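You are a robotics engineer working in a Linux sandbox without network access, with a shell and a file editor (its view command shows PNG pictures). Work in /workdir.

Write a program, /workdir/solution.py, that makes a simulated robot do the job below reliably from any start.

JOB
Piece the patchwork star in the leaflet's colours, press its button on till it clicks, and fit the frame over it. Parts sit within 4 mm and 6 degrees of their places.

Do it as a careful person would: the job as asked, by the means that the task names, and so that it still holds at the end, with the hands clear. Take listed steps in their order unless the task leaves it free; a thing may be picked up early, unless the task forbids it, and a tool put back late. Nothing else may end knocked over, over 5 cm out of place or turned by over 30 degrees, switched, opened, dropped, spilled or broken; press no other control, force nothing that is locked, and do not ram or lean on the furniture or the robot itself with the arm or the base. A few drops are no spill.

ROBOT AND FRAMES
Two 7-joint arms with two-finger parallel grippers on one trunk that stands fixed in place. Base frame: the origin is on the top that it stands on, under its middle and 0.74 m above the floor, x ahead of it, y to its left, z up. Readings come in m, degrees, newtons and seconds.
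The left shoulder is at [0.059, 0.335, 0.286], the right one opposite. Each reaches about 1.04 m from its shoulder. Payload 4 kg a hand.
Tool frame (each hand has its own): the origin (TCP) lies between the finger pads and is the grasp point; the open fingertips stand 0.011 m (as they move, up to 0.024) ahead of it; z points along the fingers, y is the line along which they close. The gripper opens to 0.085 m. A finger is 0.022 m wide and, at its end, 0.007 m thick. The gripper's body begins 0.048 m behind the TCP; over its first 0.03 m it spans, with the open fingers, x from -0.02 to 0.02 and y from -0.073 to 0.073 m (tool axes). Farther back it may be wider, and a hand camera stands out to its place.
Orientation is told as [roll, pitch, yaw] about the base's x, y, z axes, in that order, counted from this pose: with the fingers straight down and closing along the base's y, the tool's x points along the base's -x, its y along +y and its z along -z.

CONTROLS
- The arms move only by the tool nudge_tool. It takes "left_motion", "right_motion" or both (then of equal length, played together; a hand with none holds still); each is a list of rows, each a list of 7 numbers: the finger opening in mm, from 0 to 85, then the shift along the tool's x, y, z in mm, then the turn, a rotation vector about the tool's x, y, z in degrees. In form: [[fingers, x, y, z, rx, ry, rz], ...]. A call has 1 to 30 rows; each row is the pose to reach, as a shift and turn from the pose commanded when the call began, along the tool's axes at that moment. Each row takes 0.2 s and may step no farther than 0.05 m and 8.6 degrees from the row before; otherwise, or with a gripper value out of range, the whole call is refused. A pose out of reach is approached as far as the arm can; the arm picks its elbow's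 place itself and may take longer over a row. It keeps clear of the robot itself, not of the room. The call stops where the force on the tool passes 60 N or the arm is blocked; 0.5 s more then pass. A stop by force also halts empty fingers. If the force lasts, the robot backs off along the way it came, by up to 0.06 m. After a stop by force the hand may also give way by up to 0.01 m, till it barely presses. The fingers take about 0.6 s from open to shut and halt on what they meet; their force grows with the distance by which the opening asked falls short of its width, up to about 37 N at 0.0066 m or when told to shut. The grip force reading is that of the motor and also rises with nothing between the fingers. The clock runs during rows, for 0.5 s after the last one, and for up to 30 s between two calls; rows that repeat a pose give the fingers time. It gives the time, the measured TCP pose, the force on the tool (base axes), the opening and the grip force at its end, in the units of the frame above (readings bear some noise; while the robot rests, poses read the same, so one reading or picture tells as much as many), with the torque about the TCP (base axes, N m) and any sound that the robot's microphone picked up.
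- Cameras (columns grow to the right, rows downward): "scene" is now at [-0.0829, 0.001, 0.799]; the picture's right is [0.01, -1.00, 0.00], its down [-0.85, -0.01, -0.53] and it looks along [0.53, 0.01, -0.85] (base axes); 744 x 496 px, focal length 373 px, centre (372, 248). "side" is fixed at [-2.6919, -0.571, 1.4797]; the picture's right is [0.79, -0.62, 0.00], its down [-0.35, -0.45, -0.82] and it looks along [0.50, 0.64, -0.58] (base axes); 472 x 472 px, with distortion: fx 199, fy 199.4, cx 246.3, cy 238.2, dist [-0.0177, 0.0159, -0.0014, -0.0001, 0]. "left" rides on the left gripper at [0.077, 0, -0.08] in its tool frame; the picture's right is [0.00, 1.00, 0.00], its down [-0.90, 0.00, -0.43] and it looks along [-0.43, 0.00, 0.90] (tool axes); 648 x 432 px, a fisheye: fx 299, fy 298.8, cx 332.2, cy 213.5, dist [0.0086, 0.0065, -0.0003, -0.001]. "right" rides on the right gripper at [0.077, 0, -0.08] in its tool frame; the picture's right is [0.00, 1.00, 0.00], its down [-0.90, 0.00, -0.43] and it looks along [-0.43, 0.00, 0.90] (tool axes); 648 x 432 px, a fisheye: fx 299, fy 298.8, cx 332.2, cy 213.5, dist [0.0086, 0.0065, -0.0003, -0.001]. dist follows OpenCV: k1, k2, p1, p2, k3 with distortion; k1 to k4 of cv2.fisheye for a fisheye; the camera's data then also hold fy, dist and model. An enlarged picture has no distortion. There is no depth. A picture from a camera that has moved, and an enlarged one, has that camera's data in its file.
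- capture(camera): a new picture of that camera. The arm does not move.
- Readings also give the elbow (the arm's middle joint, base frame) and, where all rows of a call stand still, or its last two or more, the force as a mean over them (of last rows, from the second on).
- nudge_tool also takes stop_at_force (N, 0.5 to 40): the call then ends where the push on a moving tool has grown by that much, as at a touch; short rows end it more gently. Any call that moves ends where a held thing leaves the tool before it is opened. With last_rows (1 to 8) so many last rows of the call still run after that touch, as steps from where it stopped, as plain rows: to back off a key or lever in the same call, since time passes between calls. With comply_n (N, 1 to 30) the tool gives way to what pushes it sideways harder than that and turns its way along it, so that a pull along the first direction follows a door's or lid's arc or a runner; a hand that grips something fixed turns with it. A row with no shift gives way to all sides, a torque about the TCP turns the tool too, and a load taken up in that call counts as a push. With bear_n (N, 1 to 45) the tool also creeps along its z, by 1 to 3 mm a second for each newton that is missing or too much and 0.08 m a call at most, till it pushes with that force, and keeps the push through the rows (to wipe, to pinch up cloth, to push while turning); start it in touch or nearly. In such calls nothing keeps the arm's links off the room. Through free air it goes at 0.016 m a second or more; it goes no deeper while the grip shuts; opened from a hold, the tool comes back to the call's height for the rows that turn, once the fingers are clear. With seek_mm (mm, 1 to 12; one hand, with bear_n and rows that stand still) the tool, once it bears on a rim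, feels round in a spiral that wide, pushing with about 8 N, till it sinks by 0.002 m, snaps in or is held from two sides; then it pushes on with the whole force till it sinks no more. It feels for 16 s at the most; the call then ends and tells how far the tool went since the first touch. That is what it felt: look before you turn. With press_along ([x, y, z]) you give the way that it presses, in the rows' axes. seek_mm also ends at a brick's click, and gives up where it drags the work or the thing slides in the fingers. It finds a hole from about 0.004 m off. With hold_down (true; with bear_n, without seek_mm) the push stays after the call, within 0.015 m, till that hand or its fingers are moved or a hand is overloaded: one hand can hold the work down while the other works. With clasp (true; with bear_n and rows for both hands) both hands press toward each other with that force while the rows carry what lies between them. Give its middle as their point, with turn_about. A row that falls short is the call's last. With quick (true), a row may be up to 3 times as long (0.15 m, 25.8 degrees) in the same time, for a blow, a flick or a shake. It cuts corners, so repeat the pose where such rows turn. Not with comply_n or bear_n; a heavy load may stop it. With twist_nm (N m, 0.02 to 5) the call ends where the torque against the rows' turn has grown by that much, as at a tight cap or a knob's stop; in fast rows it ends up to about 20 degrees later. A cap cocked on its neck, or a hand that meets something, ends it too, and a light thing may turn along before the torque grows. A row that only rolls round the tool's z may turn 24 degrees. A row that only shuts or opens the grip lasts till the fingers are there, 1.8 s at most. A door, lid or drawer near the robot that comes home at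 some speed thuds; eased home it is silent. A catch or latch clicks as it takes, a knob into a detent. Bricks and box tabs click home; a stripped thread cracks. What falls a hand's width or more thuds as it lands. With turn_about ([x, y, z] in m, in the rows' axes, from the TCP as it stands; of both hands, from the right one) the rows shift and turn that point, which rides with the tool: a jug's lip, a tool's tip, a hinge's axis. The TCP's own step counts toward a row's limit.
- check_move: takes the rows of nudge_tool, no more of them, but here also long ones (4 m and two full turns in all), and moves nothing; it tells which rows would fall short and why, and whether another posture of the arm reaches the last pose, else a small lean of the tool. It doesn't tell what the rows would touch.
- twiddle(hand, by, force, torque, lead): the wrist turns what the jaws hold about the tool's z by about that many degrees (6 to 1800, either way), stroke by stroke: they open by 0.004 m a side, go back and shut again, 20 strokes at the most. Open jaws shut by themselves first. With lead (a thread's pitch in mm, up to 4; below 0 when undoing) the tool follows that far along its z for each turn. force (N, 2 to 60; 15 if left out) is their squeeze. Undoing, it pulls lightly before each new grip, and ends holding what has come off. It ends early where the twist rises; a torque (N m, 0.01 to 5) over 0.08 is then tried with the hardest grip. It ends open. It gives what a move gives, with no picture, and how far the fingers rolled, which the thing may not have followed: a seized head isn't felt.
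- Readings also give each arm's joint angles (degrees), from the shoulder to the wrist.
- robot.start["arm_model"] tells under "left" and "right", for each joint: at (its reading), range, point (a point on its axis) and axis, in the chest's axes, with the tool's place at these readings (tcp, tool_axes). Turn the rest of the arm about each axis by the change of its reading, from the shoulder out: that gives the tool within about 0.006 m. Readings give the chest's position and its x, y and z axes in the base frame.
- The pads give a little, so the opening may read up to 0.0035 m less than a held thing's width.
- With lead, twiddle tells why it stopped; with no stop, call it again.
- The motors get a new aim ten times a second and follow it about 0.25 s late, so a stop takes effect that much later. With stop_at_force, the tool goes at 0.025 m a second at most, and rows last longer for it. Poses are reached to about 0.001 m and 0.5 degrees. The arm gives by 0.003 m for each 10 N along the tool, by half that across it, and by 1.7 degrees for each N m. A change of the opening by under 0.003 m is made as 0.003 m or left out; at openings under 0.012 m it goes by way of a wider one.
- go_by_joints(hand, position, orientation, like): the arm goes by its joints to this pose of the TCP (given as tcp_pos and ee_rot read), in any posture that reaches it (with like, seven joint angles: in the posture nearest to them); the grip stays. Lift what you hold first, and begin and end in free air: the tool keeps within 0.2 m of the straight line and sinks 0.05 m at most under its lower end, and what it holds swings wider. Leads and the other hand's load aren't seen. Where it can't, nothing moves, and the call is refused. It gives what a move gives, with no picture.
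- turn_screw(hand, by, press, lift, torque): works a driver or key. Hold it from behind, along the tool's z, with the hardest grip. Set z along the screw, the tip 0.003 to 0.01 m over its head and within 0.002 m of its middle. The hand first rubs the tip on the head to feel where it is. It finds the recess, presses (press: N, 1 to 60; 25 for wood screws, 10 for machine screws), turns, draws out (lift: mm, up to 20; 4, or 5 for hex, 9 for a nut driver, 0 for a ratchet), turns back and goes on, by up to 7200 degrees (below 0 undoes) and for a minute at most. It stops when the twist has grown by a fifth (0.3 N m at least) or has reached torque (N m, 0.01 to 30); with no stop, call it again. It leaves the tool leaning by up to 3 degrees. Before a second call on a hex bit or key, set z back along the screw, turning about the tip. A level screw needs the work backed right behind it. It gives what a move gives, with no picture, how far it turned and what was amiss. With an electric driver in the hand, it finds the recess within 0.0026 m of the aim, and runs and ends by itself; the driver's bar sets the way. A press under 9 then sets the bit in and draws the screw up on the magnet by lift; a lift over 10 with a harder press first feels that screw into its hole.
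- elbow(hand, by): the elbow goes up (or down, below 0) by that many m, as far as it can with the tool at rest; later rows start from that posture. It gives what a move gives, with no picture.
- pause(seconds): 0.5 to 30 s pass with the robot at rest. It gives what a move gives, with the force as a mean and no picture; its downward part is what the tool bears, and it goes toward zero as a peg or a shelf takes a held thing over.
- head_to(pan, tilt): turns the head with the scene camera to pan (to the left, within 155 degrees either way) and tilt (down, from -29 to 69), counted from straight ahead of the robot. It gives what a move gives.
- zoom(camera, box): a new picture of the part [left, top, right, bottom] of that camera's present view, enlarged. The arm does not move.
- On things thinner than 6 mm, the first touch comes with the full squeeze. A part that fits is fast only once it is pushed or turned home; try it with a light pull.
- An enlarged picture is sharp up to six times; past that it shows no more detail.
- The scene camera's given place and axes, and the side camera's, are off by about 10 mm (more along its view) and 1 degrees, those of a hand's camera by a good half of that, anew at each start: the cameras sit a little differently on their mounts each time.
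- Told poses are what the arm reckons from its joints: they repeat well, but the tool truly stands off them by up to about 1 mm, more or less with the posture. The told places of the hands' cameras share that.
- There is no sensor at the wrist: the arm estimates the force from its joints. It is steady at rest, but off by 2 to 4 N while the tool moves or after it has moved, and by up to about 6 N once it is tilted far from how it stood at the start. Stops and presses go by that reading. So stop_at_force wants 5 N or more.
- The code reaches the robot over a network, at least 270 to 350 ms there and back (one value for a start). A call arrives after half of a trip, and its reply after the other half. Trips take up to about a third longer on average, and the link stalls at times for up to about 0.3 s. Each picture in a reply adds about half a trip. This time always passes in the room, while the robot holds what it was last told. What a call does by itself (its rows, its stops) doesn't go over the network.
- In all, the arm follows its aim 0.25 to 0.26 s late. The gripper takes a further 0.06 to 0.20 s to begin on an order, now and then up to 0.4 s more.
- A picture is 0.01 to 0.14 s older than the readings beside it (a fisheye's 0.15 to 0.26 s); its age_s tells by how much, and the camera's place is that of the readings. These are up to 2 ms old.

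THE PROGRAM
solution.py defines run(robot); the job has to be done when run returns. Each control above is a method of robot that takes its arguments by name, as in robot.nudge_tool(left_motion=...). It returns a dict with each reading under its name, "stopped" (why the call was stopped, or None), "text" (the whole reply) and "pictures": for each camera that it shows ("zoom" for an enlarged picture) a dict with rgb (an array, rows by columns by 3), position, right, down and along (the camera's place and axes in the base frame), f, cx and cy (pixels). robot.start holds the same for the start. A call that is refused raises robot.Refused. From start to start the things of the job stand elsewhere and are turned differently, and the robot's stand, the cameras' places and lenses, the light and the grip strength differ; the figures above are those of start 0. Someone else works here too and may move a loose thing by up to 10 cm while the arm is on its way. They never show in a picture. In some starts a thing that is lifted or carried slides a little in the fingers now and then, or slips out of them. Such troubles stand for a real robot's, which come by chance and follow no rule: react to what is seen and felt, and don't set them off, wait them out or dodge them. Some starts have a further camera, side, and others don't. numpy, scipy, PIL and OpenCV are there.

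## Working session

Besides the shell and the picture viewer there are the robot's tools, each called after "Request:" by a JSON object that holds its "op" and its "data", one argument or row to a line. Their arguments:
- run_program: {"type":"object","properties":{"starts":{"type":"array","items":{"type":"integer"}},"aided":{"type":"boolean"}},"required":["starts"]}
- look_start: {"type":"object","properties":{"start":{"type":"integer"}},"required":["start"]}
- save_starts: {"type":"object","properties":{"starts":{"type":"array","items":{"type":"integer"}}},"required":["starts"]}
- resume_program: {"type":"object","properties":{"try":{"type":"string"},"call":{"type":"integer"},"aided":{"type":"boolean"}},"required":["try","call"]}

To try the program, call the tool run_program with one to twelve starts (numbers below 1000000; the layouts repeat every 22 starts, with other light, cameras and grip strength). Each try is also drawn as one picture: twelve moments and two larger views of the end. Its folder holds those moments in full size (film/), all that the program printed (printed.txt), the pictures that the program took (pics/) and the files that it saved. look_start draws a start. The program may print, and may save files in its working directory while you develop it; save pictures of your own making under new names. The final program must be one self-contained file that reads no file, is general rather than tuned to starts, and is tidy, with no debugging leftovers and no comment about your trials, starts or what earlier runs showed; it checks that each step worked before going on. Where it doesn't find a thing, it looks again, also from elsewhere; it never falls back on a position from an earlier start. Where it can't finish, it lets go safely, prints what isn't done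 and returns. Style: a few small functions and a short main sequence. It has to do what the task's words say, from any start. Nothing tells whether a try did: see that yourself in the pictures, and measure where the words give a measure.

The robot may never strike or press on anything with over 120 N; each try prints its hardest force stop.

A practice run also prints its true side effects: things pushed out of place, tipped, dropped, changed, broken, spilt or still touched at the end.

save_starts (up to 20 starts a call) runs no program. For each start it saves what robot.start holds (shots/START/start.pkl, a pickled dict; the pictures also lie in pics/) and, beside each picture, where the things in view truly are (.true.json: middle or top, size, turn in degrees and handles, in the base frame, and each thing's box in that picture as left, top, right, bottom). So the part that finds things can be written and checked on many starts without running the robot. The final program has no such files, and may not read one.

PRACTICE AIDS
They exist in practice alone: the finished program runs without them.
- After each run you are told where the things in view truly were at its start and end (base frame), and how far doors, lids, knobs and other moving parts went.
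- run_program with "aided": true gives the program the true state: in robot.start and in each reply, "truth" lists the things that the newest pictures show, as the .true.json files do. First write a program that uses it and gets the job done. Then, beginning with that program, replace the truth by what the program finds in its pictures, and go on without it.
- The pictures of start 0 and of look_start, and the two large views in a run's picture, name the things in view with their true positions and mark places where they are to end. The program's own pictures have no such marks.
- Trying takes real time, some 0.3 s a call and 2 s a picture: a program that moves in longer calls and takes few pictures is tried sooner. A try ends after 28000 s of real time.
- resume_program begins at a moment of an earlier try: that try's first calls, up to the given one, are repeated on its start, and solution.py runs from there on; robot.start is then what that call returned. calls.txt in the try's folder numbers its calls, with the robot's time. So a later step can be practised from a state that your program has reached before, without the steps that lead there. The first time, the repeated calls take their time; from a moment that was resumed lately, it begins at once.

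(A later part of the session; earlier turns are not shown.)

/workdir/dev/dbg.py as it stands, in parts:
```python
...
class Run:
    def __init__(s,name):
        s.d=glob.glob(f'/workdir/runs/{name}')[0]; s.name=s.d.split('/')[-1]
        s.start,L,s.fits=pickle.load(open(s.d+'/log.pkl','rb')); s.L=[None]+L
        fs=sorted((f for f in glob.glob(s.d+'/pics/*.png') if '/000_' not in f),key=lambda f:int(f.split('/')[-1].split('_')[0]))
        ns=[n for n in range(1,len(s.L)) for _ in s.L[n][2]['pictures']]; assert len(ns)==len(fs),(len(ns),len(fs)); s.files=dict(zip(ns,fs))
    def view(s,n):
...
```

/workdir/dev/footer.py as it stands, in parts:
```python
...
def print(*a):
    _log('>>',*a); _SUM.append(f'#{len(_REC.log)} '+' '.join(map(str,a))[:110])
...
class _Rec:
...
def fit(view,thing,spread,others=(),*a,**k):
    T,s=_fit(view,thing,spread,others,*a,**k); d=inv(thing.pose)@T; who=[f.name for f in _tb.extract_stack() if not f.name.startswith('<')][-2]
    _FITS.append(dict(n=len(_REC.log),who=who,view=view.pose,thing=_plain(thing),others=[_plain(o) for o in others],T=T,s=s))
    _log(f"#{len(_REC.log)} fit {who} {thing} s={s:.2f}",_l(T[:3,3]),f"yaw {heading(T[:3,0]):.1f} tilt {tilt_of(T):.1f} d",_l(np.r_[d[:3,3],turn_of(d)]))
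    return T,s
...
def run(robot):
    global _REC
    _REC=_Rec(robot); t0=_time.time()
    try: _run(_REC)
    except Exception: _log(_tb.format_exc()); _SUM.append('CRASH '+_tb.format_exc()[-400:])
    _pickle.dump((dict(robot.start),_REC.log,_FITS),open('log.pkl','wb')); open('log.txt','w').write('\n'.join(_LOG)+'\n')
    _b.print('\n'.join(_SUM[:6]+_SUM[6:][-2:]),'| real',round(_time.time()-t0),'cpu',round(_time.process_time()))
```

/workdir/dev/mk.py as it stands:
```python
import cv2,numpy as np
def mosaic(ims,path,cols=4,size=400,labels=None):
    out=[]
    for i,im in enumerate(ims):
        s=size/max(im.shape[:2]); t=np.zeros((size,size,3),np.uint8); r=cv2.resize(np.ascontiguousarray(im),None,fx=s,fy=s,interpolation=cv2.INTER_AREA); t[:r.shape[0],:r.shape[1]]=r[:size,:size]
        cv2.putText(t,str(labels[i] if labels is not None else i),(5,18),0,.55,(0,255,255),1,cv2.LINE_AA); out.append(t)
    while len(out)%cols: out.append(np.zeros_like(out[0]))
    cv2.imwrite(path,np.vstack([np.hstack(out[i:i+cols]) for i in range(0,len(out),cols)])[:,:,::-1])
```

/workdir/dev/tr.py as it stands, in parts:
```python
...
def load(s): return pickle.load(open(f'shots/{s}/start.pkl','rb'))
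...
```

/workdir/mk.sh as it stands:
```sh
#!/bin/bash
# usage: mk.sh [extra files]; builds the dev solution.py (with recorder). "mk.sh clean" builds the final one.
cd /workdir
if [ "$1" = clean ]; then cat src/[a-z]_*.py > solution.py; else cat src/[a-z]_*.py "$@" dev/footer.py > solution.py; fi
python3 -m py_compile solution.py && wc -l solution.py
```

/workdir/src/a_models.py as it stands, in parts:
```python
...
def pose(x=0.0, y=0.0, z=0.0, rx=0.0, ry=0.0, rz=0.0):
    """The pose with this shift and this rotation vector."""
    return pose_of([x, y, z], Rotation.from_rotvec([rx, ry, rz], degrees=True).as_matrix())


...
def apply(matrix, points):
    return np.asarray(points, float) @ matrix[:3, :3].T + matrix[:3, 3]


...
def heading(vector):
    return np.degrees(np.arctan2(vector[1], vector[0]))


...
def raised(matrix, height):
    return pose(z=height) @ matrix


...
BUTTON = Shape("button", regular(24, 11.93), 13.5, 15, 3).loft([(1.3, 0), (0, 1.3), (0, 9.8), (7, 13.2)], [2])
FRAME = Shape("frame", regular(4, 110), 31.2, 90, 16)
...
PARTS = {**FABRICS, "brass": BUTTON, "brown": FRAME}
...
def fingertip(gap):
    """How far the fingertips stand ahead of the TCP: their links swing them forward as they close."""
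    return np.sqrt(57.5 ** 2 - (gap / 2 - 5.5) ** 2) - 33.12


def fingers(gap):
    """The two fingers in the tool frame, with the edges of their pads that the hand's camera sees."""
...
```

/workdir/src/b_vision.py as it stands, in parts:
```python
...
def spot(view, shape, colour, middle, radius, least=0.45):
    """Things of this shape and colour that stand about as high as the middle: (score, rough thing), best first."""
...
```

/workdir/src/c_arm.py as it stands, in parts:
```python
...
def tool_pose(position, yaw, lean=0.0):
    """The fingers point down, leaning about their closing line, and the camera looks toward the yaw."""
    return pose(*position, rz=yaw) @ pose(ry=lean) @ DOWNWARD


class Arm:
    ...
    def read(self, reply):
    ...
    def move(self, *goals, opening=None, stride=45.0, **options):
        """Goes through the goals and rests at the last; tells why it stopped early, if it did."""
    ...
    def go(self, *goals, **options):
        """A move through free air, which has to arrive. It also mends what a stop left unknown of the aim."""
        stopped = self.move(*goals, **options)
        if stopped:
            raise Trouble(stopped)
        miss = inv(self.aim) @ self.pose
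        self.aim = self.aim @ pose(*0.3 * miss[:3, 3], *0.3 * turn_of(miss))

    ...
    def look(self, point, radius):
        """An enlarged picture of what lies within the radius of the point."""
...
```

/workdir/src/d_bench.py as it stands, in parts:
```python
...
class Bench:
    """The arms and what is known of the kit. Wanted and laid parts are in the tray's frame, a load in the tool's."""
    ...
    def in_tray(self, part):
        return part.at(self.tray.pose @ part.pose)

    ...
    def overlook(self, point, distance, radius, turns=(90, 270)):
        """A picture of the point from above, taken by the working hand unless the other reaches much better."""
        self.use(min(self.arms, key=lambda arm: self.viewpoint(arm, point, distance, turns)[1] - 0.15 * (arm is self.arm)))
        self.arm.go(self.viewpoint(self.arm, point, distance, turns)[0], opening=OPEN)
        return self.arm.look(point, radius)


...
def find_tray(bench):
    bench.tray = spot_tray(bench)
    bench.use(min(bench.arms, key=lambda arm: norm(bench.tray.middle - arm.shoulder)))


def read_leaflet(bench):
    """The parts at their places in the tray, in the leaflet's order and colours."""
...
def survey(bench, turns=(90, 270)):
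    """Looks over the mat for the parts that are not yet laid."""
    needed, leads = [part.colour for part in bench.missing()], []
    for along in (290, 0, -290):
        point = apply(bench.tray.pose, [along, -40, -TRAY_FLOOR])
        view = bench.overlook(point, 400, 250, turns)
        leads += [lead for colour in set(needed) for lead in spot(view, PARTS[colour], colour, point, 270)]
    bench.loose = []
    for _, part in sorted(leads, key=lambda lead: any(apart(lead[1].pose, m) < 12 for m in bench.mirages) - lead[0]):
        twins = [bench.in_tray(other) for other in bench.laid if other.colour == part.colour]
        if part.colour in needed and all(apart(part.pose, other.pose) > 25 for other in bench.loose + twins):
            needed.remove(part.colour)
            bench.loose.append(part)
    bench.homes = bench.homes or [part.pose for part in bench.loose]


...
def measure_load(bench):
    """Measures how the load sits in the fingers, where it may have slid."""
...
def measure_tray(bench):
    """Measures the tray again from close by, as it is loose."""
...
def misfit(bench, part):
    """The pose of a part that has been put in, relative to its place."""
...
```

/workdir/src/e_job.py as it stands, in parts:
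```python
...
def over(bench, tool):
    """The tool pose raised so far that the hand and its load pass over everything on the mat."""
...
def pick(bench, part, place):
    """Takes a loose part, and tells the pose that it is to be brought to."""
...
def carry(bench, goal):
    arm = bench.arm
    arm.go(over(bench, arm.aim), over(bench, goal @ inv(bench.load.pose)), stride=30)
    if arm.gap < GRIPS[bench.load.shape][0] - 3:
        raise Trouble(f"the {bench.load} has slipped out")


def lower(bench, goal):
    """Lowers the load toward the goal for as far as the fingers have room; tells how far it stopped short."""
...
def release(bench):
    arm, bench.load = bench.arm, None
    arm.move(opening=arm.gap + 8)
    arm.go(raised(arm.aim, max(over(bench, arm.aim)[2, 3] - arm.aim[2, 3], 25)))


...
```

```bash
cd /workdir && ls runs runs/011_start1 && ls runs/011_start1/film | head -30 && cat runs/011_start1/printed.txt | head; tail -5 runs/011_start3/calls.txt; cat show; ./show 011/3 222 245 | cut -c1-220
```

```text
runs:
002_start1
004_start0
005_start0
006_start0
007_start18
007_start8
008_start3
009_start0
010_start1
010_start2
010_start3
010_start4
010_start5
010_start6
011_start1
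011_start2
011_start3

runs/011_start1:
calls.txt
film
film.png
log.pkl
log.txt
pics
printed.txt
solution.py
00_0s.png
01_19s.png
02_49s.png
03_77s.png
04_100s.png
05_126s.png
06_162s.png
07_209s.png
08_261s.png
09_341s.png
10_426s.png
11_519s.png
#158 Trouble: the orange diamond does not go in
#263 Trouble: the arm fell short
#273 Trouble: the fingers cannot get at the brass button
#283 Trouble: the fingers cannot get at the brass button
#293 Trouble: the fingers cannot get at the brass button
#305 Not done: brass button, brown frame | real 751 cpu 57
290 501.4 s zoom
291 504.3 s nudge_tool
292 504.6 s zoom
293 507.4 s nudge_tool
294 507.8 s zoom
#!/usr/bin/env python3
import sys,re
t=open('/workdir/runs/'+sys.argv[1].replace('/','_start')+'/log.txt').read()
a=int(sys.argv[2]) if len(sys.argv)>2 else 0; b=int(sys.argv[3]) if len(sys.argv)>3 else 1e9; n=0
for l in t.split('\n'):
    m=re.match(r'#(\d+)',l)
    if m: n=int(m.group(1))
    if 'q' not in sys.argv[4:]: l=re.sub(r' q \[[^\]]*\]','',l)
    l=re.sub(r'stopped in (row \d+) \(\w+ hand\): the force on the tool changed[^O]*',r'FORCE \1 ',l)
    if a<=n<=b: print(l[:260])
#222 t388.3 l n2 g26 [519.9 106.4 86.0] [0.3 -0.7 -179.8] F [-1.9 0.0 -0.5] gap 34.5 OFF [0.8 -0.5 -0.4][-0.2 0.3 -0.1]
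#223 t390.7 l n8 g26 [519.8 105.9 65.7] [0.2 -0.2 -179.8] F [-1.0 1.6 -0.2] gap 34.5 OFF [0.7 -1.0 -0.2][-0.1 -0.2 -0.1]
#224 t392.1 l n2 g42 [519.9 105.9 65.8] [0.3 -0.2 -179.8] F [-1.0 1.6 -0.1] gap 42.4 OFF [0.8 -1.0 -0.1][-0.2 -0.2 -0.1]
#225 t393.3 l n2 g42 [519.7 106.4 95.3] [0.3 -0.2 -179.8] F [-1.3 -0.5 -0.4] gap 42.4 OFF [0.6 -0.5 -0.1][-0.2 -0.2 -0.1]
#226 fit misfit green diamond s=0.74 [518.1 106.7 20.8] yaw 21.3 tilt 1.9 d [-0.9 0.4 -0.6 1.7 0.8 -0.9]
#227 t395.8 l n5 g40 [613.5 -21.4 95.2] [0.2 -0.3 -179.8] F [-1.9 2.7 0.4] gap 39.3 OFF [0.4 -0.6 -0.2][-0.2 0.3 0.2]
#228 fit measure brass button s=0.65 [614.2 -20.9 9.4] yaw 10.0 tilt 0.0 d [-0.5 0.8 0.0 0.0 0.0 -0.0]
#228 fit measure brass button s=0.27 [619.3 -21.7 21.4] yaw 5.0 tilt 0.0 d [-0.5 -0.0 0.0 0.0 0.0 -0.0]
#228 fit measure brass button s=0.14 [624.5 -19.8 41.4] yaw 0.0 tilt 0.0 d [-5.4 3.1 0.0 0.0 0.0 0.0]
#228 fit measure brass button s=0.60 [614.1 -20.9 9.0] yaw 0.0 tilt 0.0 d [0.9 -0.0 0.0 0.0 0.0 0.0]
#229 t398.2 l n3 g40 [614.5 -21.2 53.7] [-0.1 0.1 -170.2] F [-2.1 2.1 0.2] gap 39.3 OFF [0.3 -0.3 -0.2][0.1 -0.1 -0.2]
#230 t400.2 l n6 g40 [614.4 -21.0 35.5] [-0.1 0.1 -170.2] F [-2.7 1.0 0.7] gap 39.3 OFF [0.2 -0.1 -0.4][0.1 -0.1 -0.2]
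#231 t402.3 l n2 g16 [614.5 -21.0 35.9] [-0.1 0.1 -170.2] F [-2.7 1.0 0.8] gap 23.7 OFF [0.2 -0.1 0.1][0.1 -0.1 -0.1]
#232 t404.9 l n9 g16 [475.4 89.1 85.5] [0.2 -0.3 179.7] F [-0.7 -0.1 -0.2] gap 23.7 OFF [-0.9 -0.2 -0.4][-0.2 0.3 0.1]
#233 fit measure_load brass button s=0.77 [475.0 89.3 58.7] yaw -0.3 tilt 0.9 d [-0.2 0.3 -0.3 -0.0 0.6 0.0]
#234 fit measure_tray wooden tray s=0.79 [476.3 88.8 21.4] yaw 44.6 tilt 0.0 d [-0.3 -0.3 -0.1 0.0 0.0 -0.0]
#235 t407.3 l n2 g16 [475.6 88.7 78.4] [-0.3 0.7 179.7] F [-1.1 0.1 1.7] gap 23.7 OFF [-0.3 -0.2 -0.0][0.2 -0.2 0.1]
#236 t409.1 l n5 g16 [476.1 88.2 69.6] [-0.3 0.6 179.7] F [-2.0 0.7 3.3] gap 23.7 OFF [0.2 -0.7 0.7][0.2 -0.1 0.1]
#237 t414.0 l n20 g16 [477.8 88.1 65.1] [0.1 0.7 179.8] F [-6.5 3.4 28.2] gap 23.7 OFF [1.9 -0.8 14.2][-0.2 -0.2 0.2]
#239 t416.7 l n2 g32 [477.5 88.3 65.2] [0.1 0.7 179.8] F [-1.9 1.0 0.4] gap 32.4 OFF [0.0 0.0 0.0][0.0 -0.0 0.0]
#240 t417.9 l n2 g32 [476.2 88.8 81.2] [0.1 0.7 179.8] F [-2.1 0.1 -0.1] gap 32.4 OFF [0.0 0.0 0.0][0.0 -0.0 0.0]
>> Trouble: the arm fell short
#241 t419.4 l n2 g40 [476.3 88.7 81.3] [0.1 0.7 179.8] F [-2.1 0.2 -0.1] gap 40.4 OFF [0.1 -0.1 0.1][-0.0 -0.0 -0.0]
#242 t420.5 l n2 g40 [476.0 88.8 106.5] [0.1 0.7 179.8] F [-0.3 0.6 -0.3] gap 40.4 OFF [-0.2 0.0 0.3][-0.0 -0.0 -0.0]
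#243 t423.0 l n8 g85 [433.7 133.1 269.6] [-0.2 9.8 134.4] F [-0.3 1.3 -0.1] gap 85.2 OFF [0.9 0.2 0.4][0.3 -0.0 -0.2]
#244 fit tray_in wooden tray s=0.62 [476.2 89.1 20.9] yaw 44.6 tilt 0.0 d [1.5 0.3 -0.4 0.0 0.0 -0.4]
#244 fit tray_in wooden tray s=0.53 [476.2 89.1 21.0] yaw 134.6 tilt 0.0 d [11.3 -12.6 -0.4 0.0 0.0 -0.4]
#244 fit tray_in wooden tray s=0.50 [491.6 73.5 20.9] yaw -135.3 tilt 0.0 d [-1.4 -0.3 -0.4 0.0 0.0 -0.3]
#244 fit tray_in wooden tray s=0.53 [476.2 89.1 20.9] yaw -45.4 tilt 0.0 d [-11.2 -9.5 -0.5 0.0 0.0 -0.4]
#245 t427.4 l n8 g85 [668.3 308.0 316.0] [-0.1 9.7 134.4] F [-1.4 -0.2 0.5] gap 85.2 OFF [1.2 -0.5 -0.7][0.3 0.1 -0.2]
```

```bash
cd /workdir && cat > dev/q.py <<'EOF'
from dbg import *
r=Run('011_start3')
print(r.start.keys()); print(r.L[225][2].keys()); print(r.L[226][2].keys())
print(json.dumps(r.start['arm_model'],default=lambda a:np.asarray(a).tolist())[:300])
open('/workdir/dev/armmodel.py','w').write('\n_ARM_MODEL='+json.dumps(r.start['arm_model'],default=lambda a:np.asarray(a).tolist())+'\n')
print(r.L[237][2]['text'])
EOF
./py q.py; sed -n 222,228p runs/011_start3/calls.txt; cat py; cat dev/pics.py; cat dev/refine.py
```

```text
dict_keys(['stopped', 'text', 'time', 'left_tcp_pos', 'left_ee_rot', 'left_force', 'left_moment', 'left_finger_gap', 'left_grasp_force', 'left_joint angles', 'left_elbow', 'right_tcp_pos', 'right_ee_rot', 'right_force', 'right_moment', 'right_finger_gap', 'right_grasp_force', 'right_joint angles', 'right_elbow', 'chest position', 'chest axes', 'head pan, tilt', 'pictures', 'arm_model'])
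dict_keys(['stopped', 'text', 'time', 'left_tcp_pos', 'left_ee_rot', 'left_force', 'left_moment', 'left_finger_gap', 'left_grasp_force', 'left_joint angles', 'left_elbow', 'right_tcp_pos', 'right_ee_rot', 'right_force', 'right_moment', 'right_finger_gap', 'right_grasp_force', 'right_joint angles', 'right_elbow', "left joints allow a turn about the tool's z of", 'chest position', 'chest axes', 'head pan, tilt', 'pictures'])
dict_keys(['stopped', 'text', '3.19 times; it has an f, cx and cy of its own', 'pictures'])
{"left": {"at": [-9.76, 10.5, -33.65, 94.01, 5.92, 77.26, 155.2], "range": [[-175.0, 175.0], [-126.0, 126.0], [-175.0, 175.0], [2.0, 145.0], [-175.0, 175.0], [-117.0, 117.0], [-175.0, 175.0]], "point": [[0.06, 0.33, -0.1283], [0.0591, 0.3353, 0.0], [0.0958, 0.3481, 0.2069], [0.131, 0.3488, 0.4144], 
time: 414.0
left_tcp_pos: [0.4778, 0.0881, 0.0651]
left_ee_rot: [0.1, 0.7, 179.8]
left_force: [-6.5, 3.4, 28.2]
left_moment: [0.01, -0.21, 0.14]
left_finger_gap: 0.0237
left_grasp_force: 35.3
left_joint angles: [37.6, 40.1, 11.6, 98.6, -10.8, 41.8, -20.4]
left_elbow: [0.2792, 0.1691, 0.6069]
right_tcp_pos: [0.4388, -0.4714, 0.37]
right_ee_rot: [0.2, 0.1, 69.9]
right_force: [-2.1, -1.9, -3.0]
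right_moment: [0.38, -0.29, -0.01]
right_finger_gap: 0.0852
right_grasp_force: 0.0
right_joint angles: [7.2, 13.6, 36.8, 81.5, -8.0, 87.8, -80.8]
right_elbow: [0.1629, -0.3239, 0.694]
left joints allow a turn about the tool's z of: [260.0, -200.0]
chest position: [-0.0001, 0.0, 0.2857]
chest axes: [[1.0, 0.0, 0.0004], [0.0, 1.0, 0.0001], [-0.0004, -0.0001, 1.0]]
head pan, tilt: [0.0, 55.0]
222 388.3 s nudge_tool
223 390.7 s nudge_tool
224 392.1 s nudge_tool
225 393.3 s nudge_tool
226 393.6 s zoom
227 395.8 s nudge_tool
228 396.2 s zoom
#!/bin/bash
cd /workdir/dev; OMP_NUM_THREADS=1 PYTHONPATH=$PYTHONPATH:/workdir/dev python3 "$@"
from dbg import *
# usage: pics.py cols size run:n,n,n run:n ...
ims=[];lb=[]
for a in sys.argv[3:]:
    r,ns=a.split(':'); R=Run(r.replace('/','_start'))
    for n in map(int,ns.split(',')):
        n=sorted(R.files)[n] if n<0 else min(k for k in R.files if k>=n); ims.append(R.shot(n)); lb.append(f'{r}:{n}')
mosaic(ims,'/workdir/tmp/m.png',int(sys.argv[1]),int(sys.argv[2]),lb)
from dbg import *
import re
def build(P):
    pr=[(P['i3']+1.5,0),(P['i3'],P['z3']),(P['i13'],P['z13']),(P['i18'],P['z18']),(P['it'],20)]
    S={}
    S['square']=Shape("square", regular(4, 24.6), 20, 90).loft(pr, [2])
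    S['triangle']=Shape("triangle", [(0, 17.2+P['th']), (90, P['tt']), (135, 12.16), (225, 12.16), (270, P['tt'])], 20).loft(pr,[2])
    S['diamond']=Shape("diamond", [(0, P['dt']), (67.5, 17.28), (112.5, 17.28), (180, P['dt']), (247.5, 17.28), (292.5, 17.28)], 20, 180).loft(pr,[2])
    T=Shape("tray", [(0, P['pl']), (90, P['pl']), (180, P['pl']), (270, P['np'])], 0, 360, 16)
    T.loft([(1, -12), (0, P['pb']), (0, P['pt']), (P['pi'], 0)])
    T.loft([(0, 0), (0, P['rh']), (P['rc'], P['rh']), (P['rw'], P['rz']), (P['rw'], 0)], [1, 2, 3], regular(4, P['ro']), hollow=True)
    S['tray']=T
    return S
P=dict(i3=0,z3=3,i13=0.001,z13=13,i18=0.002,z18=18,it=2,th=0,tt=31.6,dt=42,pl=110,np=131.5,pb=-11,pt=-1,pi=1,rh=14,rc=7.5,rw=9,rz=12,ro=94.86)
P0=dict(P); D=[]
for run,top in (('010_start1',260),('010_start2',160),('010_start3',140),('010_start5',140)):
    s,L=load(run); M={'left':calib(L,1),'right':calib(L,2)}; txt=open(f'../runs/{run}/printed.txt').read(); seen=set()
    for n,c,k,s,x,y,z,yaw in re.findall(r'#(\d+) fit (\w+) (\w+) s=(\S+) \[(\S+), (\S+), (\S+)\] yaw (\S+)',txt):
        n=int(n)
        if n>top or float(s)<.5 or k in('button','frame') or (k!='tray' and float(z)>12) or (k=='tray' and (n>80 or n in seen or abs(float(yaw)%90-45)<10 and abs(float(yaw)-45)>10 or run[-1]=='2' and abs(float(yaw)-90)>10)): continue
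        seen.add(n); v,F=view_of(L,n,M[L[n][1]['camera']]); v.rgb=np.uint8(v.rgb)
        D.append([k,v,F,pose(float(x),float(y),21.2 if k=='tray' else 9.2,rz=float(yaw))])
print(len(D),[sum(d[0]==k for d in D) for k in ('square','triangle','diamond','tray')])
for it in range(5):
    S=build(P); E={k:np.array(s.ends) for k,s in S.items()}
    dE={p:{k:(np.array(s.ends)-E[k])*1e3 for k,s in build({**P,p:P[p]+1e-3}).items()} for p in P}
    H=np.eye(len(P))*8; g=8*np.array([P0[p]-P[p] for p in P]); sup={}; zs={}
    for d in D:
        k,v,F,T=d; keep=v.rgb; v.rgb=np.float32(keep)
        T,s=fit(v,Thing(S[k],T),(1.5,1.5,0,0,0,1.5),[F],(1,)); d[3]=T; sup.setdefault(k,[]).append(s)
        if it in(0,4): zs.setdefault(k,[]).append(v6(inv(T)@fit(v,Thing(S[k],T),(2,2,3,0,0,2),[F],(1,.5))[0])[2])
        ends=visible_edges(v,Thing(S[k],T),[F]); idx=[np.abs(E[k]-e).sum((1,2)).argmin() for e in ends]
        px=v.project(apply(T,ends)); nr=(px[:,1]-px[:,0])@[[0,-1],[1,0]]; nr/=norm(nr,axis=1,keepdims=True); mid=ends.mean(1); p0=v.project(apply(T,mid))
        off,w=picture_edges(v,px,nr,8); m=w/(1+(off/1.5)**2); r=off[np.arange(len(off)),m.argmax(1)]; W=m.max(1)**2
        A=np.array([((v.project(apply(T,mid+.01*dE[p][k][idx].mean(1)))-p0)*nr).sum(1)*100 for p in P]).T
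        B=np.array([((v.project(apply(T@pose(*st),mid))-p0)*nr).sum(1)*100 for st in np.diag([.05,.05,.001,.0005,.0005,.05])]).T
        K=np.diag(W)-(B*W[:,None])@inv(B.T*W@B+np.eye(6))@(B.T*W)
        H+=A.T@K@A; g+=A.T@K@r; v.rgb=keep
    print({k:round(float(np.mean(s)),3) for k,s in sup.items()},{k:np.round([np.mean(z),np.std(z)],2).tolist() for k,z in zs.items()})
    for p,dd in zip(P,np.linalg.solve(H,g)): P[p]+=float(dd)
    print({p:round(x,2) for p,x in P.items()})
```

```bash
cd /workdir && python3 - <<'EOF'
import re
p='dev/footer.py'; s=open(p).read()
s=s.replace("""    _REC=_Rec(robot); t0=_time.time()
""","""    _REC=_Rec(robot); t0=_time.time()
    if 'arm_model' not in robot.start or 'left' not in robot.start['pictures'] or robot.start.get('time',1)>0:
        st=dict(_REC.pause(seconds=0.5)); st['arm_model']=robot.start.get('arm_model',_ARM_MODEL)
        st['pictures']={c:_REC.capture(camera=c)['pictures'][c] for c in ('left','right')}; _REC.start=st
""").replace("dict(robot.start),_REC.log","dict(_REC.start),_REC.log")
open(p,'w').write(s)
s=open('mk.sh').read().replace('"$@" dev/footer.py','"$@" dev/armmodel.py dev/footer.py'); open('mk.sh','w').write(s)
EOF
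cat > dev/x4.py <<'EOF'


def run(robot):
    bench = Bench(robot)
    find_tray(bench)
    bench.wanted = read_leaflet(bench)
    bench.laid = bench.wanted[:16]
    bench.overlook(bench.tray.middle, 300, 140)
    survey(bench)
    place = bench.wanted[16]
    part = [p for p in bench.loose if p.colour == place.colour][0]
    goal = inv(bench.tray.pose) @ pick(bench, part, place)
    carry(bench, bench.tray.pose @ goal)
    measure_load(bench); measure_tray(bench)
    print('short', lower(bench, bench.tray.pose @ goal))
    release(bench)
    print('misfit', misfit(bench, place)[:3, 3])
    arm, there = bench.arm, bench.in_tray(place)
    tool = tool_pose(apply(there.pose, [0, 0, BUTTON.height]), heading(arm.aim[:3, 1]) - 90) @ pose(z=-fingertip(0))
    print('tool z', tool[2, 3])
    arm.go(raised(tool, 12), opening=0)
    for depth in (-2, 2, 5, 8, 11, 14, 17):
        arm.move(raised(tool, -depth), stride=1.5)
        if 'heard' in arm.report:
            break
    arm.move(raised(tool, 15))
    arm.go(over(bench, tool), opening=60)
    print('misfit', misfit(bench, place)[:3, 3])
    bench.laid.append(place)
    place = bench.wanted[17]
    part = [p for p in bench.loose if p.colour == place.colour][0]
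    for turn in (90, 270):
        fit(bench.overlook(part.middle, 300, 170, [turn]), part, (6, 6, 0, 0, 0, 4), [bench.arm.fingers()])
    goal = inv(bench.tray.pose) @ pick(bench, part, place)
    carry(bench, bench.tray.pose @ goal)
    arm = bench.arm
    other = bench.arms[arm is bench.arms[0]]
    try:
        measure_load(bench)
    except Trouble as t: print(t)
    try:
        measure_tray(bench)
    except Trouble as t: print(t)
    tool = bench.tray.pose @ goal @ inv(bench.load.pose)
    print('tool', tool[:3, 3], 'in tray', apply(inv(bench.tray.pose), tool[:3, 3]))
    arm.go(raised(tool, 24))
    arm.look(bench.tray.middle, 200)
    robot.capture(camera=arm.side)
    for h in (17, 14, 12, 10, 7, 4, 1):
        if arm.move(raised(tool, h), stride=2, stop_at_force=10): break
    arm.look(bench.tray.middle, 200)
    release(bench)
    for turn in (90, 270):
        view = bench.overlook(bench.tray.middle, 300, 170, [turn])
        fit(view, bench.in_tray(place), (4, 4, 10, 4, 4, 3), [bench.arm.fingers()])
EOF
./mk.sh dev/x4.py; grep -n "misfit" runs/011_start2/log.txt | tail -2;  grep -n "misfit" runs/011_start1/log.txt | tail -2
```

```text
1014 solution.py
276:#222 fit misfit orange diamond s=0.81 [567.4 68.0 21.0] yaw 21.3 tilt 0.2 d [-0.1 -0.5 0.1 -0.2 0.1 -1.1]
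292:#235 fit misfit green diamond s=0.74 [540.8 92.6 21.2] yaw 67.5 tilt 0.5 d [-1.1 0.9 0.2 -0.5 0.0 0.0]
287:#236 fit misfit orange diamond s=0.84 [519.6 70.0 21.1] yaw -22.7 tilt 0.4 d [-0.3 -0.7 -0.3 -0.3 -0.3 -0.1]
303:#249 fit misfit green diamond s=0.81 [519.1 105.1 20.3] yaw 22.1 tilt 1.5 d [-0.9 -0.3 -1.0 1.5 -0.2 -0.4]
```

Request:
{"op": "resume_program", "data": {
  "try": "011_start3",
  "call": 226
}}

```text
start 3: the program crashed; ended at 394 s after 0 calls; force stops 0; side effects: none; picture: runs/012_start3/film.png
truly, at the start (base frame, m): cream square patch middle [0.127, -0.12, 0.019], turned 45.0 degrees; cream square patch middle [0.184, -0.064, 0.019], turned 45.0 degrees; cream square patch middle [0.24, -0.007, 0.019], turned 45.0 degrees; cream square patch middle [0.297, 0.049, 0.019], turned 45.0 degrees; pink triangle patch middle [0.715, 0.104, 0.019], turned 45.0 degrees; pink triangle patch middle [0.763, 0.152, 0.019], turned 45.0 degrees; pink triangle patch middle [0.811, 0.2, 0.019], turned 45.0 degrees; pink triangle patch middle [0.859, 0.248, 0.019], turned 45.0 degrees; red diamond patch middle [0.35, -0.227, 0.019], turned 135.0 degrees; blue diamond patch middle [0.209, -0.187, 0.019], turned 135.0 degrees; orange diamond patch middle [0.361, -0.035, 0.019], turned 135.0 degrees; green diamond patch middle [0.401, -0.176, 0.019], turned 135.0 degrees; red diamond patch middle [0.31, -0.086, 0.019], turned 135.0 degrees; blue diamond patch middle [0.452, -0.125, 0.019], turned 135.0 degrees; orange diamond patch middle [0.299, -0.278, 0.019], turned 135.0 degrees; green diamond patch middle [0.26, -0.136, 0.019], turned 135.0 degrees
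truly, at the end (base frame, m): cream square patch middle [0.563, 0.089, 0.031], turned 135.0 degrees; cream square patch middle [0.477, 0.004, 0.031], turned 45.0 degrees; cream square patch middle [0.391, 0.089, 0.031], turned 45.0 degrees; cream square patch middle [0.476, 0.174, 0.031], turned 45.0 degrees; pink triangle patch middle [0.524, 0.138, 0.031], turned 45.0 degrees; pink triangle patch middle [0.429, 0.137, 0.031], turned 135.0 degrees; pink triangle patch middle [0.428, 0.041, 0.031], turned -135.0 degrees; pink triangle patch middle [0.525, 0.042, 0.031], turned -45.0 degrees; red diamond patch middle [0.458, 0.047, 0.031], turned 68.0 degrees; blue diamond patch middle [0.495, 0.046, 0.031], turned 112.0 degrees; orange diamond patch middle [0.433, 0.107, 0.031], turned 157.0 degrees; green diamond patch middle [0.433, 0.071, 0.031], turned -157.0 degrees; red diamond patch middle [0.494, 0.132, 0.031], turned -112.0 degrees; blue diamond patch middle [0.459, 0.13, 0.031], turned 113.0 degrees; orange diamond patch middle [0.52, 0.071, 0.031], turned 158.0 degrees; green diamond patch middle [0.519, 0.106, 0.031], turned -158.0 degrees
t_link.py", line 75, in <module>
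          ~~~~~~~~~~~~~~^^^^^^^^^^^^^^^
  File "<frozen runpy>", line 294, in run_path
  File "<frozen runpy>", line 98, in _run_module_code
  File "<frozen runpy>", line 88, in _run_code
  File "solution.py", line 965, in <module>
    _ARM_MODEL={"left": {"at": [-9.76, 10.5, -33.65, 94.01, 5.92, 77.26, 155.2], "range": [[-175.0, 175.0], [-126.0, 126.0], [-175.0, 175.0], [2.0, 145.0], [-175.0, 175.0], [-117.0, 117.0], [-175.0, 175.0]], "point": [[0.06, 0.33, -0.1283], [0.0591, 0.3353, 0.0], [0.0958, 0.3481, 0.2069], [0.131, 0.3488, 0.4144], [0.3131, 0.2578, 0.3692], [0.4069, 0.2144, 0.3458], [0.4069, 0.2141, 0.1784]], "axis": [[0.0, 0.0, -1.0], [-0.1696, 0.9855, 0.0], [0.1796, 0.0309, 0.9833], [0.3959, 0.9127, -0.101], [0.8858, -0.4085, -0.2201], [0.4187, 0.9081, -0.0003], [0.0002, -0.0004, -1.0]], "slides": [false, false, false, false, false, false, false], "tcp": [0.4069, 0.2141, 0.0363], "tool_axes": [[-1.0, -0.0008, -0.0002], [-0.0008, 1.0, -0.0004], [0.0002, -0.0004, -1.0]]}, "right": {"at": [30.24, 24.72, 45.27, 93.61, -18.54, 69.38, -160.91], "range": [[-175.0, 175.0], [-126.0, 126.0], [-175.0, 175.0], [2.0, 145.0], [-175.0, 175.0], [-117.0, 117.0], [-175.0, 175.0]], "point": [[0.06, -0.33, -0.1283], [0.0627, -0.3346, 0.0], [0.1419, -0.2958, 0.1911], [0.2193, -0.2456, 0.3803], [0.4051, -0.3031, 0.3053], [0.499, -0.3352, 0.2681], [0.4993, -0.335, 0.1007]], "axis": [[0.0, 0.0, 1.0], [-0.5036, 0.864, 0.0], [-0.3614, -0.2106, -0.9083], [0.2031, 0.933, -0.2971], [-0.8855, 0.3045, 0.3509], [0.3254, 0.9456, 0.0006], [-0.0015, -0.0001, 1.0]], "slides": [false, false, false, false, false, false, false], "tcp": [0.4995, -0.335, -0.0414], "tool_axes": [[-1.0, -0.0018, -0.0015], [-0.0018, 1.0, 0.0001], [0.0015, 0.0001, -1.0]]}}
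                                                                                                                                                                                                                                                                                                                                                                                                                                                                                                                                                                                                             ^^^^^
NameError: name 'false' is not defined. Did you mean: 'False'?
```

```bash
cd /workdir && sed -i 's/false/False/g' dev/armmodel.py && sed -i 's/python3 -m py_compile solution.py/python3 -c "import solution"/' mk.sh && ./mk.sh dev/x4.py
```

```text
1014 solution.py
```

Request:
{"op": "resume_program", "data": {
  "try": "011_start3",
  "call": 226
}}

```text
start 3: the program ran to its end; ended at 462 s after 39 calls; force stops 0; side effects: star button is still touched; picture: runs/013_start3/film.png
truly, at the start (base frame, m): cream square patch middle [0.127, -0.12, 0.019], turned 45.0 degrees; cream square patch middle [0.184, -0.064, 0.019], turned 45.0 degrees; cream square patch middle [0.24, -0.007, 0.019], turned 45.0 degrees; cream square patch middle [0.297, 0.049, 0.019], turned 45.0 degrees; pink triangle patch middle [0.715, 0.104, 0.019], turned 45.0 degrees; pink triangle patch middle [0.763, 0.152, 0.019], turned 45.0 degrees; pink triangle patch middle [0.811, 0.2, 0.019], turned 45.0 degrees; pink triangle patch middle [0.859, 0.248, 0.019], turned 45.0 degrees; red diamond patch middle [0.35, -0.227, 0.019], turned 135.0 degrees; blue diamond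 patch middle [0.209, -0.187, 0.019], turned 135.0 degrees; orange diamond patch middle [0.361, -0.035, 0.019], turned 135.0 degrees; green diamond patch middle [0.401, -0.176, 0.019], turned 135.0 degrees; red diamond patch middle [0.31, -0.086, 0.019], turned 135.0 degrees; blue diamond patch middle [0.452, -0.125, 0.019], turned 135.0 degrees; orange diamond patch middle [0.299, -0.278, 0.019], turned 135.0 degrees; green diamond patch middle [0.26, -0.136, 0.019], turned 135.0 degrees
truly, at the end (base frame, m): cream square patch middle [0.563, 0.089, 0.031], turned 135.0 degrees; cream square patch middle [0.477, 0.004, 0.031], turned 45.0 degrees; cream square patch middle [0.391, 0.089, 0.031], turned 45.0 degrees; cream square patch middle [0.476, 0.174, 0.031], turned 45.0 degrees; pink triangle patch middle [0.524, 0.138, 0.031], turned 45.0 degrees; pink triangle patch middle [0.429, 0.137, 0.031], turned 135.0 degrees; pink triangle patch middle [0.428, 0.041, 0.031], turned -135.0 degrees; pink triangle patch middle [0.525, 0.042, 0.031], turned -45.0 degrees; red diamond patch middle [0.458, 0.047, 0.031], turned 68.0 degrees; blue diamond patch middle [0.495, 0.046, 0.031], turned 112.0 degrees; orange diamond patch middle [0.433, 0.107, 0.031], turned 157.0 degrees; green diamond patch middle [0.433, 0.071, 0.031], turned -157.0 degrees; red diamond patch middle [0.494, 0.132, 0.031], turned -112.0 degrees; blue diamond patch middle [0.459, 0.13, 0.031], turned 113.0 degrees; orange diamond patch middle [0.52, 0.071, 0.031], turned 158.0 degrees; green diamond patch middle [0.519, 0.106, 0.031], turned -158.0 degrees
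CRASH Traceback (most recent call last):
  File "solution.py", line 1011, in run
    try: _run(_REC)
         ~~~~^^^^^^
  File "solution.py", line 922, in run
    measure_load(bench); measure_tray(bench)
                         ~~~~~~~~~~~~^^^^^^^
  File "solution.py", line 716, in measure_tray
    raise Trouble("the tray has moved")
<run_path>.Trouble: the tray has moved
 | real 68 cpu 8
```

```bash
cd /workdir && ./show 013/3 | cut -c1-200 | head -70; ls runs/013_start3/pics
```

```text
#1 t395.0 pausr n1 g0 [438.9 -471.3 370.1] [0.2 0.1 69.9] F [-2.1 -1.8 -3.1] gap 85.2
#4 t397.3 headr n1 g0 [439.0 -471.3 370.1] [0.2 0.1 69.9] F [-2.1 -1.9 -3.0] gap 85.2
#6 t402.5 l n14 g85 [435.8 471.9 371.2] [-0.1 -0.2 -133.4] F [-1.1 1.7 -0.4] gap 85.2 OFF [0.8 -0.2 1.2][-0.1 0.2 -0.0]
#7 t403.9 r n3 g85 [438.4 -471.3 369.9] [-0.2 -0.1 69.9] F [-1.8 -1.6 -2.2] gap 85.2 OFF [-0.2 0.1 -0.1][0.0 -0.2 -0.1]
#8 t405.6 headr n1 g0 [438.5 -471.4 370.0] [-0.2 -0.1 69.9] F [-1.8 -1.7 -2.2] gap 85.2
#10 t408.5 l n3 g85 [435.6 471.7 370.1] [-0.1 -0.2 -133.5] F [-1.3 1.9 -0.2] gap 85.2 OFF [0.6 -0.4 0.1][-0.1 0.2 -0.1]
#11 t409.9 r n3 g85 [438.5 -471.4 370.0] [-0.2 -0.1 69.9] F [-1.7 -1.7 -2.3] gap 85.2 OFF [-0.1 0.0 0.0][0.0 -0.2 -0.1]
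#12 t412.2 headr n1 g0 [438.5 -471.4 370.0] [-0.2 -0.1 69.9] F [-1.8 -1.7 -2.2] gap 85.2
#14 t415.2 r n3 g85 [438.5 -471.4 370.0] [-0.2 -0.1 69.9] F [-1.8 -1.7 -2.2] gap 85.2 OFF [-0.1 0.0 0.0][0.0 -0.2 -0.1]
#15 t418.0 l n10 g85 [415.9 86.2 267.8] [-0.2 9.6 180.0] F [-1.3 0.7 0.8] gap 85.2 OFF [0.8 -0.8 -0.0][0.2 0.4 0.0]
#16 t419.8 l n5 g85 [423.8 55.4 248.2] [-0.1 9.9 -150.0] F [-1.2 1.7 0.9] gap 85.2 OFF [0.4 -0.6 0.4][0.0 0.1 0.0]
#17 fit find_mount  fingers s=0.78 [418.4 55.8 244.5] yaw 29.9 tilt 170.9 d [-5.1 -2.3 2.7 0.2 -0.7 0.0]
#18 t421.6 l n2 g85 [423.8 55.6 248.3] [-0.1 9.9 -150.1] F [-1.2 1.7 0.9] gap 85.2 OFF [0.4 -0.4 0.5][0.0 0.1 -0.1]
#19 fit tray_in wooden tray s=0.48 [493.2 74.4 21.7] yaw -135.1 tilt 0.0 d [0.3 -0.9 1.7 0.0 0.0 -0.1]
#19 fit tray_in wooden tray s=0.49 [477.7 89.9 21.7] yaw -45.2 tilt 0.0 d [-11.8 -11.3 1.7 0.0 0.0 -0.2]
#19 fit tray_in wooden tray s=0.59 [477.7 89.9 21.7] yaw 44.8 tilt 0.0 d [-0.2 0.8 1.7 0.0 0.0 -0.2]
#19 fit tray_in wooden tray s=0.50 [477.7 89.9 21.7] yaw 134.9 tilt 0.0 d [11.8 -10.8 1.7 0.0 0.0 -0.1]
#20 t429.6 l n26 g85 [531.7 120.9 249.7] [-0.1 10.0 29.8] F [-1.2 0.5 -0.5] gap 85.2 OFF [0.3 0.1 0.2][-0.1 -0.0 -0.0]
#21 fit tray_in wooden tray s=0.61 [474.9 88.1 21.9] yaw 44.9 tilt 0.0 d [-1.9 0.7 0.2 0.0 0.0 -0.1]
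#21 fit tray_in wooden tray s=0.52 [474.9 88.1 22.0] yaw 134.9 tilt 0.0 d [11.7 -9.1 0.3 0.0 0.0 -0.1]
#21 fit tray_in wooden tray s=0.46 [490.5 72.4 22.0] yaw -135.1 tilt 0.0 d [1.9 -0.6 0.3 0.0 0.0 -0.1]
#21 fit tray_in wooden tray s=0.52 [474.9 88.1 21.8] yaw -45.1 tilt 0.0 d [-11.6 -12.9 0.1 0.0 0.0 -0.1]
mount left [4.7 2.0 -3.2] [0.3  0.18 0.08] tray [476.3 89.0 21.4]
#22 t435.5 l n16 g85 [504.8 145.8 241.7] [0.0 -21.9 134.9] F [-1.9 -0.5 1.1] gap 85.2 OFF [0.1 0.3 0.3][-0.1 -0.1 -0.0]
#24 t438.0 l n6 g85 [433.0 132.9 229.2] [0.0 10.3 135.0] F [-1.3 0.2 0.1] gap 85.2 OFF [0.4 0.0 -0.1][-0.2 -0.2 0.1]
#26 t441.2 l n8 g85 [665.7 309.8 317.3] [0.1 10.0 135.0] F [-0.9 0.7 0.4] gap 85.2 OFF [-0.5 0.6 0.0][-0.1 0.1 0.1]
#28 t444.4 l n8 g85 [460.9 104.4 316.8] [0.1 10.0 134.9] F [-1.5 -0.4 -0.1] gap 85.2 OFF [0.1 -0.1 -0.5][-0.1 0.1 -0.0]
#30 t447.6 l n8 g85 [255.5 -100.8 316.6] [0.1 9.9 134.9] F [-0.3 1.9 0.4] gap 85.2 OFF [0.1 -0.6 -0.7][0.0 0.1 -0.0]
#32 t451.4 l n11 g40 [613.3 -20.0 95.1] [-0.3 -0.1 180.0] F [-1.1 1.4 -0.7] gap 39.6 OFF [0.0 0.6 -0.3][0.3 0.1 -0.0]
#33 fit measure brass button s=0.71 [614.8 -20.5 9.4] yaw 0.0 tilt 0.0 d [-0.2 0.8 0.0 0.0 0.0 0.0]
#33 fit measure brass button s=0.24 [620.2 -21.5 21.4] yaw 0.0 tilt 0.0 d [-1.1 -0.2 0.0 0.0 0.0 0.0]
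#33 fit measure brass button s=0.14 [625.3 -19.4 41.4] yaw 0.0 tilt 0.0 d [-6.0 3.2 0.0 0.0 0.0 0.0]
#33 fit measure brass button s=0.71 [614.8 -20.5 9.4] yaw 0.0 tilt 0.0 d [1.5 0.0 0.0 0.0 0.0 0.0]
#34 t453.6 l n2 g40 [614.5 -20.4 52.9] [-0.3 0.0 179.9] F [-1.4 0.1 0.8] gap 39.6 OFF [-0.3 0.1 -1.0][0.3 -0.0 -0.1]
#35 t455.6 l n6 g40 [615.2 -20.9 36.0] [-0.2 0.0 179.9] F [-1.0 0.2 1.3] gap 39.6 OFF [0.4 -0.4 0.1][0.2 -0.0 -0.1]
#36 t457.7 l n2 g16 [615.5 -20.5 36.5] [0.2 -0.2 179.9] F [-1.5 0.4 1.2] gap 24.1 OFF [0.6 0.2 0.5][-0.3 0.2 -0.1]
#37 t460.4 l n9 g16 [476.2 89.2 85.8] [0.2 -0.3 179.9] F [-0.3 0.6 0.9] gap 24.1 OFF [-0.1 0.2 -0.1][-0.2 0.3 -0.0]
#38 fit measure_load brass button s=0.75 [474.8 89.6 58.6] yaw -0.1 tilt 0.5 d [-1.2 0.5 -0.7 0.2 0.2 0.0]
#39 fit measure_tray wooden tray s=0.00 [476.3 89.0 21.4] yaw 44.9 tilt 0.0 d [-0.0 0.0 0.0 0.0 0.0 -0.0]
Traceback (most recent call last):
  File "solution.py", line 1011, in run
    try: _run(_REC)
         ~~~~^^^^^^
  File "solution.py", line 922, in run
    measure_load(bench); measure_tray(bench)
                         ~~~~~~~~~~~~^^^^^^^
  File "solution.py", line 716, in measure_tray
    raise Trouble("the tray has moved")
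<run_path>.Trouble: the tray has moved


267_zoom.json
267_zoom.png
269_left.json
269_left.png
270_right.json
270_right.png
272_scene.json
272_scene.png
276_scene.json
276_scene.png
280_scene.json
280_scene.png
284_zoom.json
284_zoom.png
286_zoom.json
286_zoom.png
288_zoom.json
288_zoom.png
291_zoom.json
291_zoom.png
293_zoom.json
293_zoom.png
295_zoom.json
295_zoom.png
297_zoom.json
297_zoom.png
299_zoom.json
299_zoom.png
301_zoom.json
301_zoom.png
307_zoom.json
307_zoom.png
308_zoom.json
308_zoom.png
```

```bash
cd /workdir && sed -i "s/assert len(ns)==len(fs),(len(ns),len(fs)); s.files=dict(zip(ns,fs))/s.files=dict(zip(ns,fs[len(fs)-len(ns):]))/" dev/dbg.py && cat > dev/q.py <<'EOF'
from dbg import *
r=Run('013_start3')
T=pose(476.3,89,21.4,rz=44.9)
for n,al in ((27,290),(29,0),(31,-290)):
    v=r.view(n); p=apply(T,[al,-40,-12])
    for c in ('brown','brass'):
        print(n,c,[(round(float(s),2),np.round(apply(inv(T),t.pose[:3,3]))) for s,t in spot(v,PARTS[c],c,p,270,0.3)])
print([ (o[0],o[2][:3,3]) for o in r.fits[-1]['others'] if o[0]=='frame'])
EOF
./py q.py; ./py pics.py 2 640 013/3:27,29,5,25
```

```text
27 brown [(0.73, array([292.,  22., -12.]))]
27 brass [(0.72, array([159., 149., -12.])), (0.7, array([ 59.,   5., -12.])), (0.61, array([287., -76., -12.])), (0.59, array([237., 249., -12.])), (0.58, array([ 274., -215.,  -12.])), (0.58, array([391.,  68., -12.])), (0.57, array([ 243., -216.,  -12.])), (0.57, array([ 125., -216.,  -12.])), (0.57, array([ 304., -215.,  -12.])), (0.57, array([190., 111., -12.])), (0.57, array([ 148., -216.,  -12.])), (0.57, array([ 167., -216.,  -12.]))]
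29 brown [(0.76, array([ -0.,  -2., -12.]))]
29 brass [(1.0, array([  20., -174.,  -12.])), (0.7, array([145., 148., -12.])), (0.66, array([ 74.,   4., -12.])), (0.62, array([-74.,   2., -12.])), (0.61, array([ 84., 200., -12.])), (0.6, array([ 68., 231., -12.])), (0.6, array([-90., 215., -12.])), (0.59, array([-40., 199., -12.])), (0.58, array([-163., -216.,  -12.])), (0.58, array([ -70., -216.,  -12.])), (0.58, array([ 11., -21., -12.])), (0.57, array([ -41., -216.,  -12.]))]
31 brown [(0.31, array([-358., -112.,  -12.]))]
31 brass [(0.7, array([-58.,   3., -12.])), (0.59, array([-291., -217.,  -12.])), (0.59, array([-323., -217.,  -12.])), (0.58, array([-371., -217.,  -12.])), (0.57, array([-243., -218.,  -12.])), (0.57, array([-201., -217.,  -12.])), (0.57, array([-223., -217.,  -12.])), (0.57, array([-410., -217.,  -12.])), (0.57, array([-390., -217.,  -12.])), (0.57, array([-177., -217.,  -12.])), (0.57, array([-157., -217.,  -12.])), (0.57, array([-138., -217.,  -12.]))]
[('frame', array([477.55,  87.66,   9.42]))]
```

View /workdir/tmp/m.png

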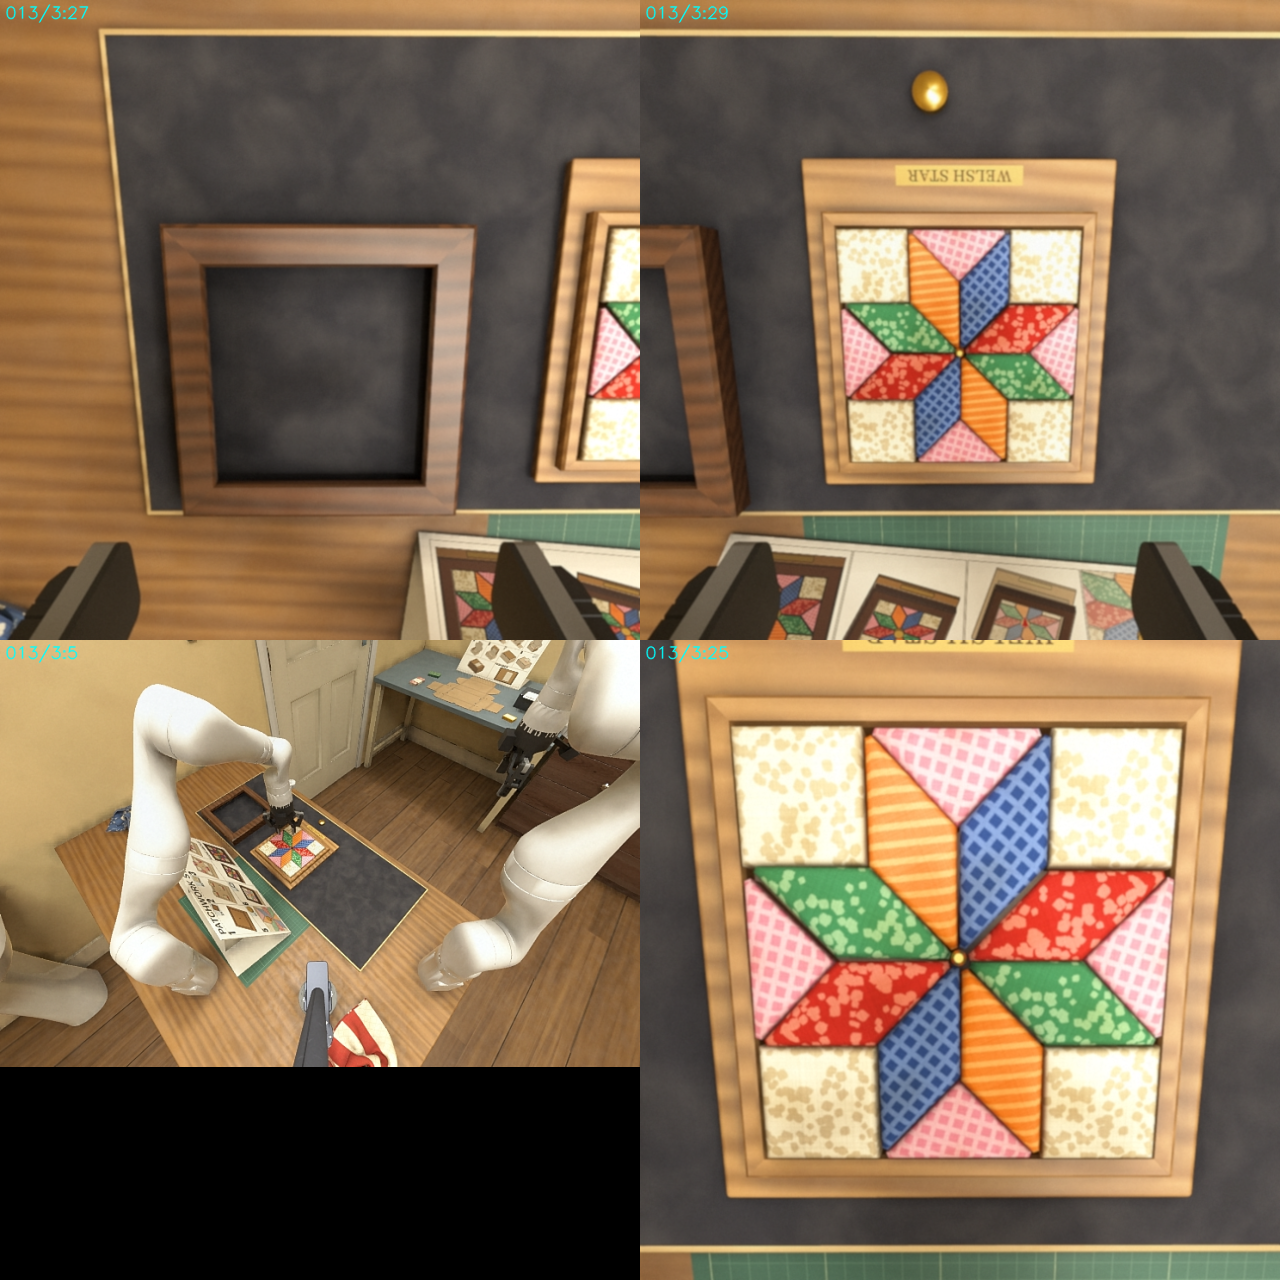

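```bash
cd /workdir && python3 - <<'EOF'
p='src/d_bench.py'; s=open(p).read()
s=s.replace("""        twins = [bench.in_tray(other) for other in bench.laid if other.colour == part.colour]
""","""        twins = [bench.in_tray(other) for other in bench.laid if other.colour == part.colour]
        twins += [bench.tray] if part.shape is FRAME else []
""")
open(p,'w').write(s)
EOF
./mk.sh dev/x4.py
```

```text
1015 solution.py
```

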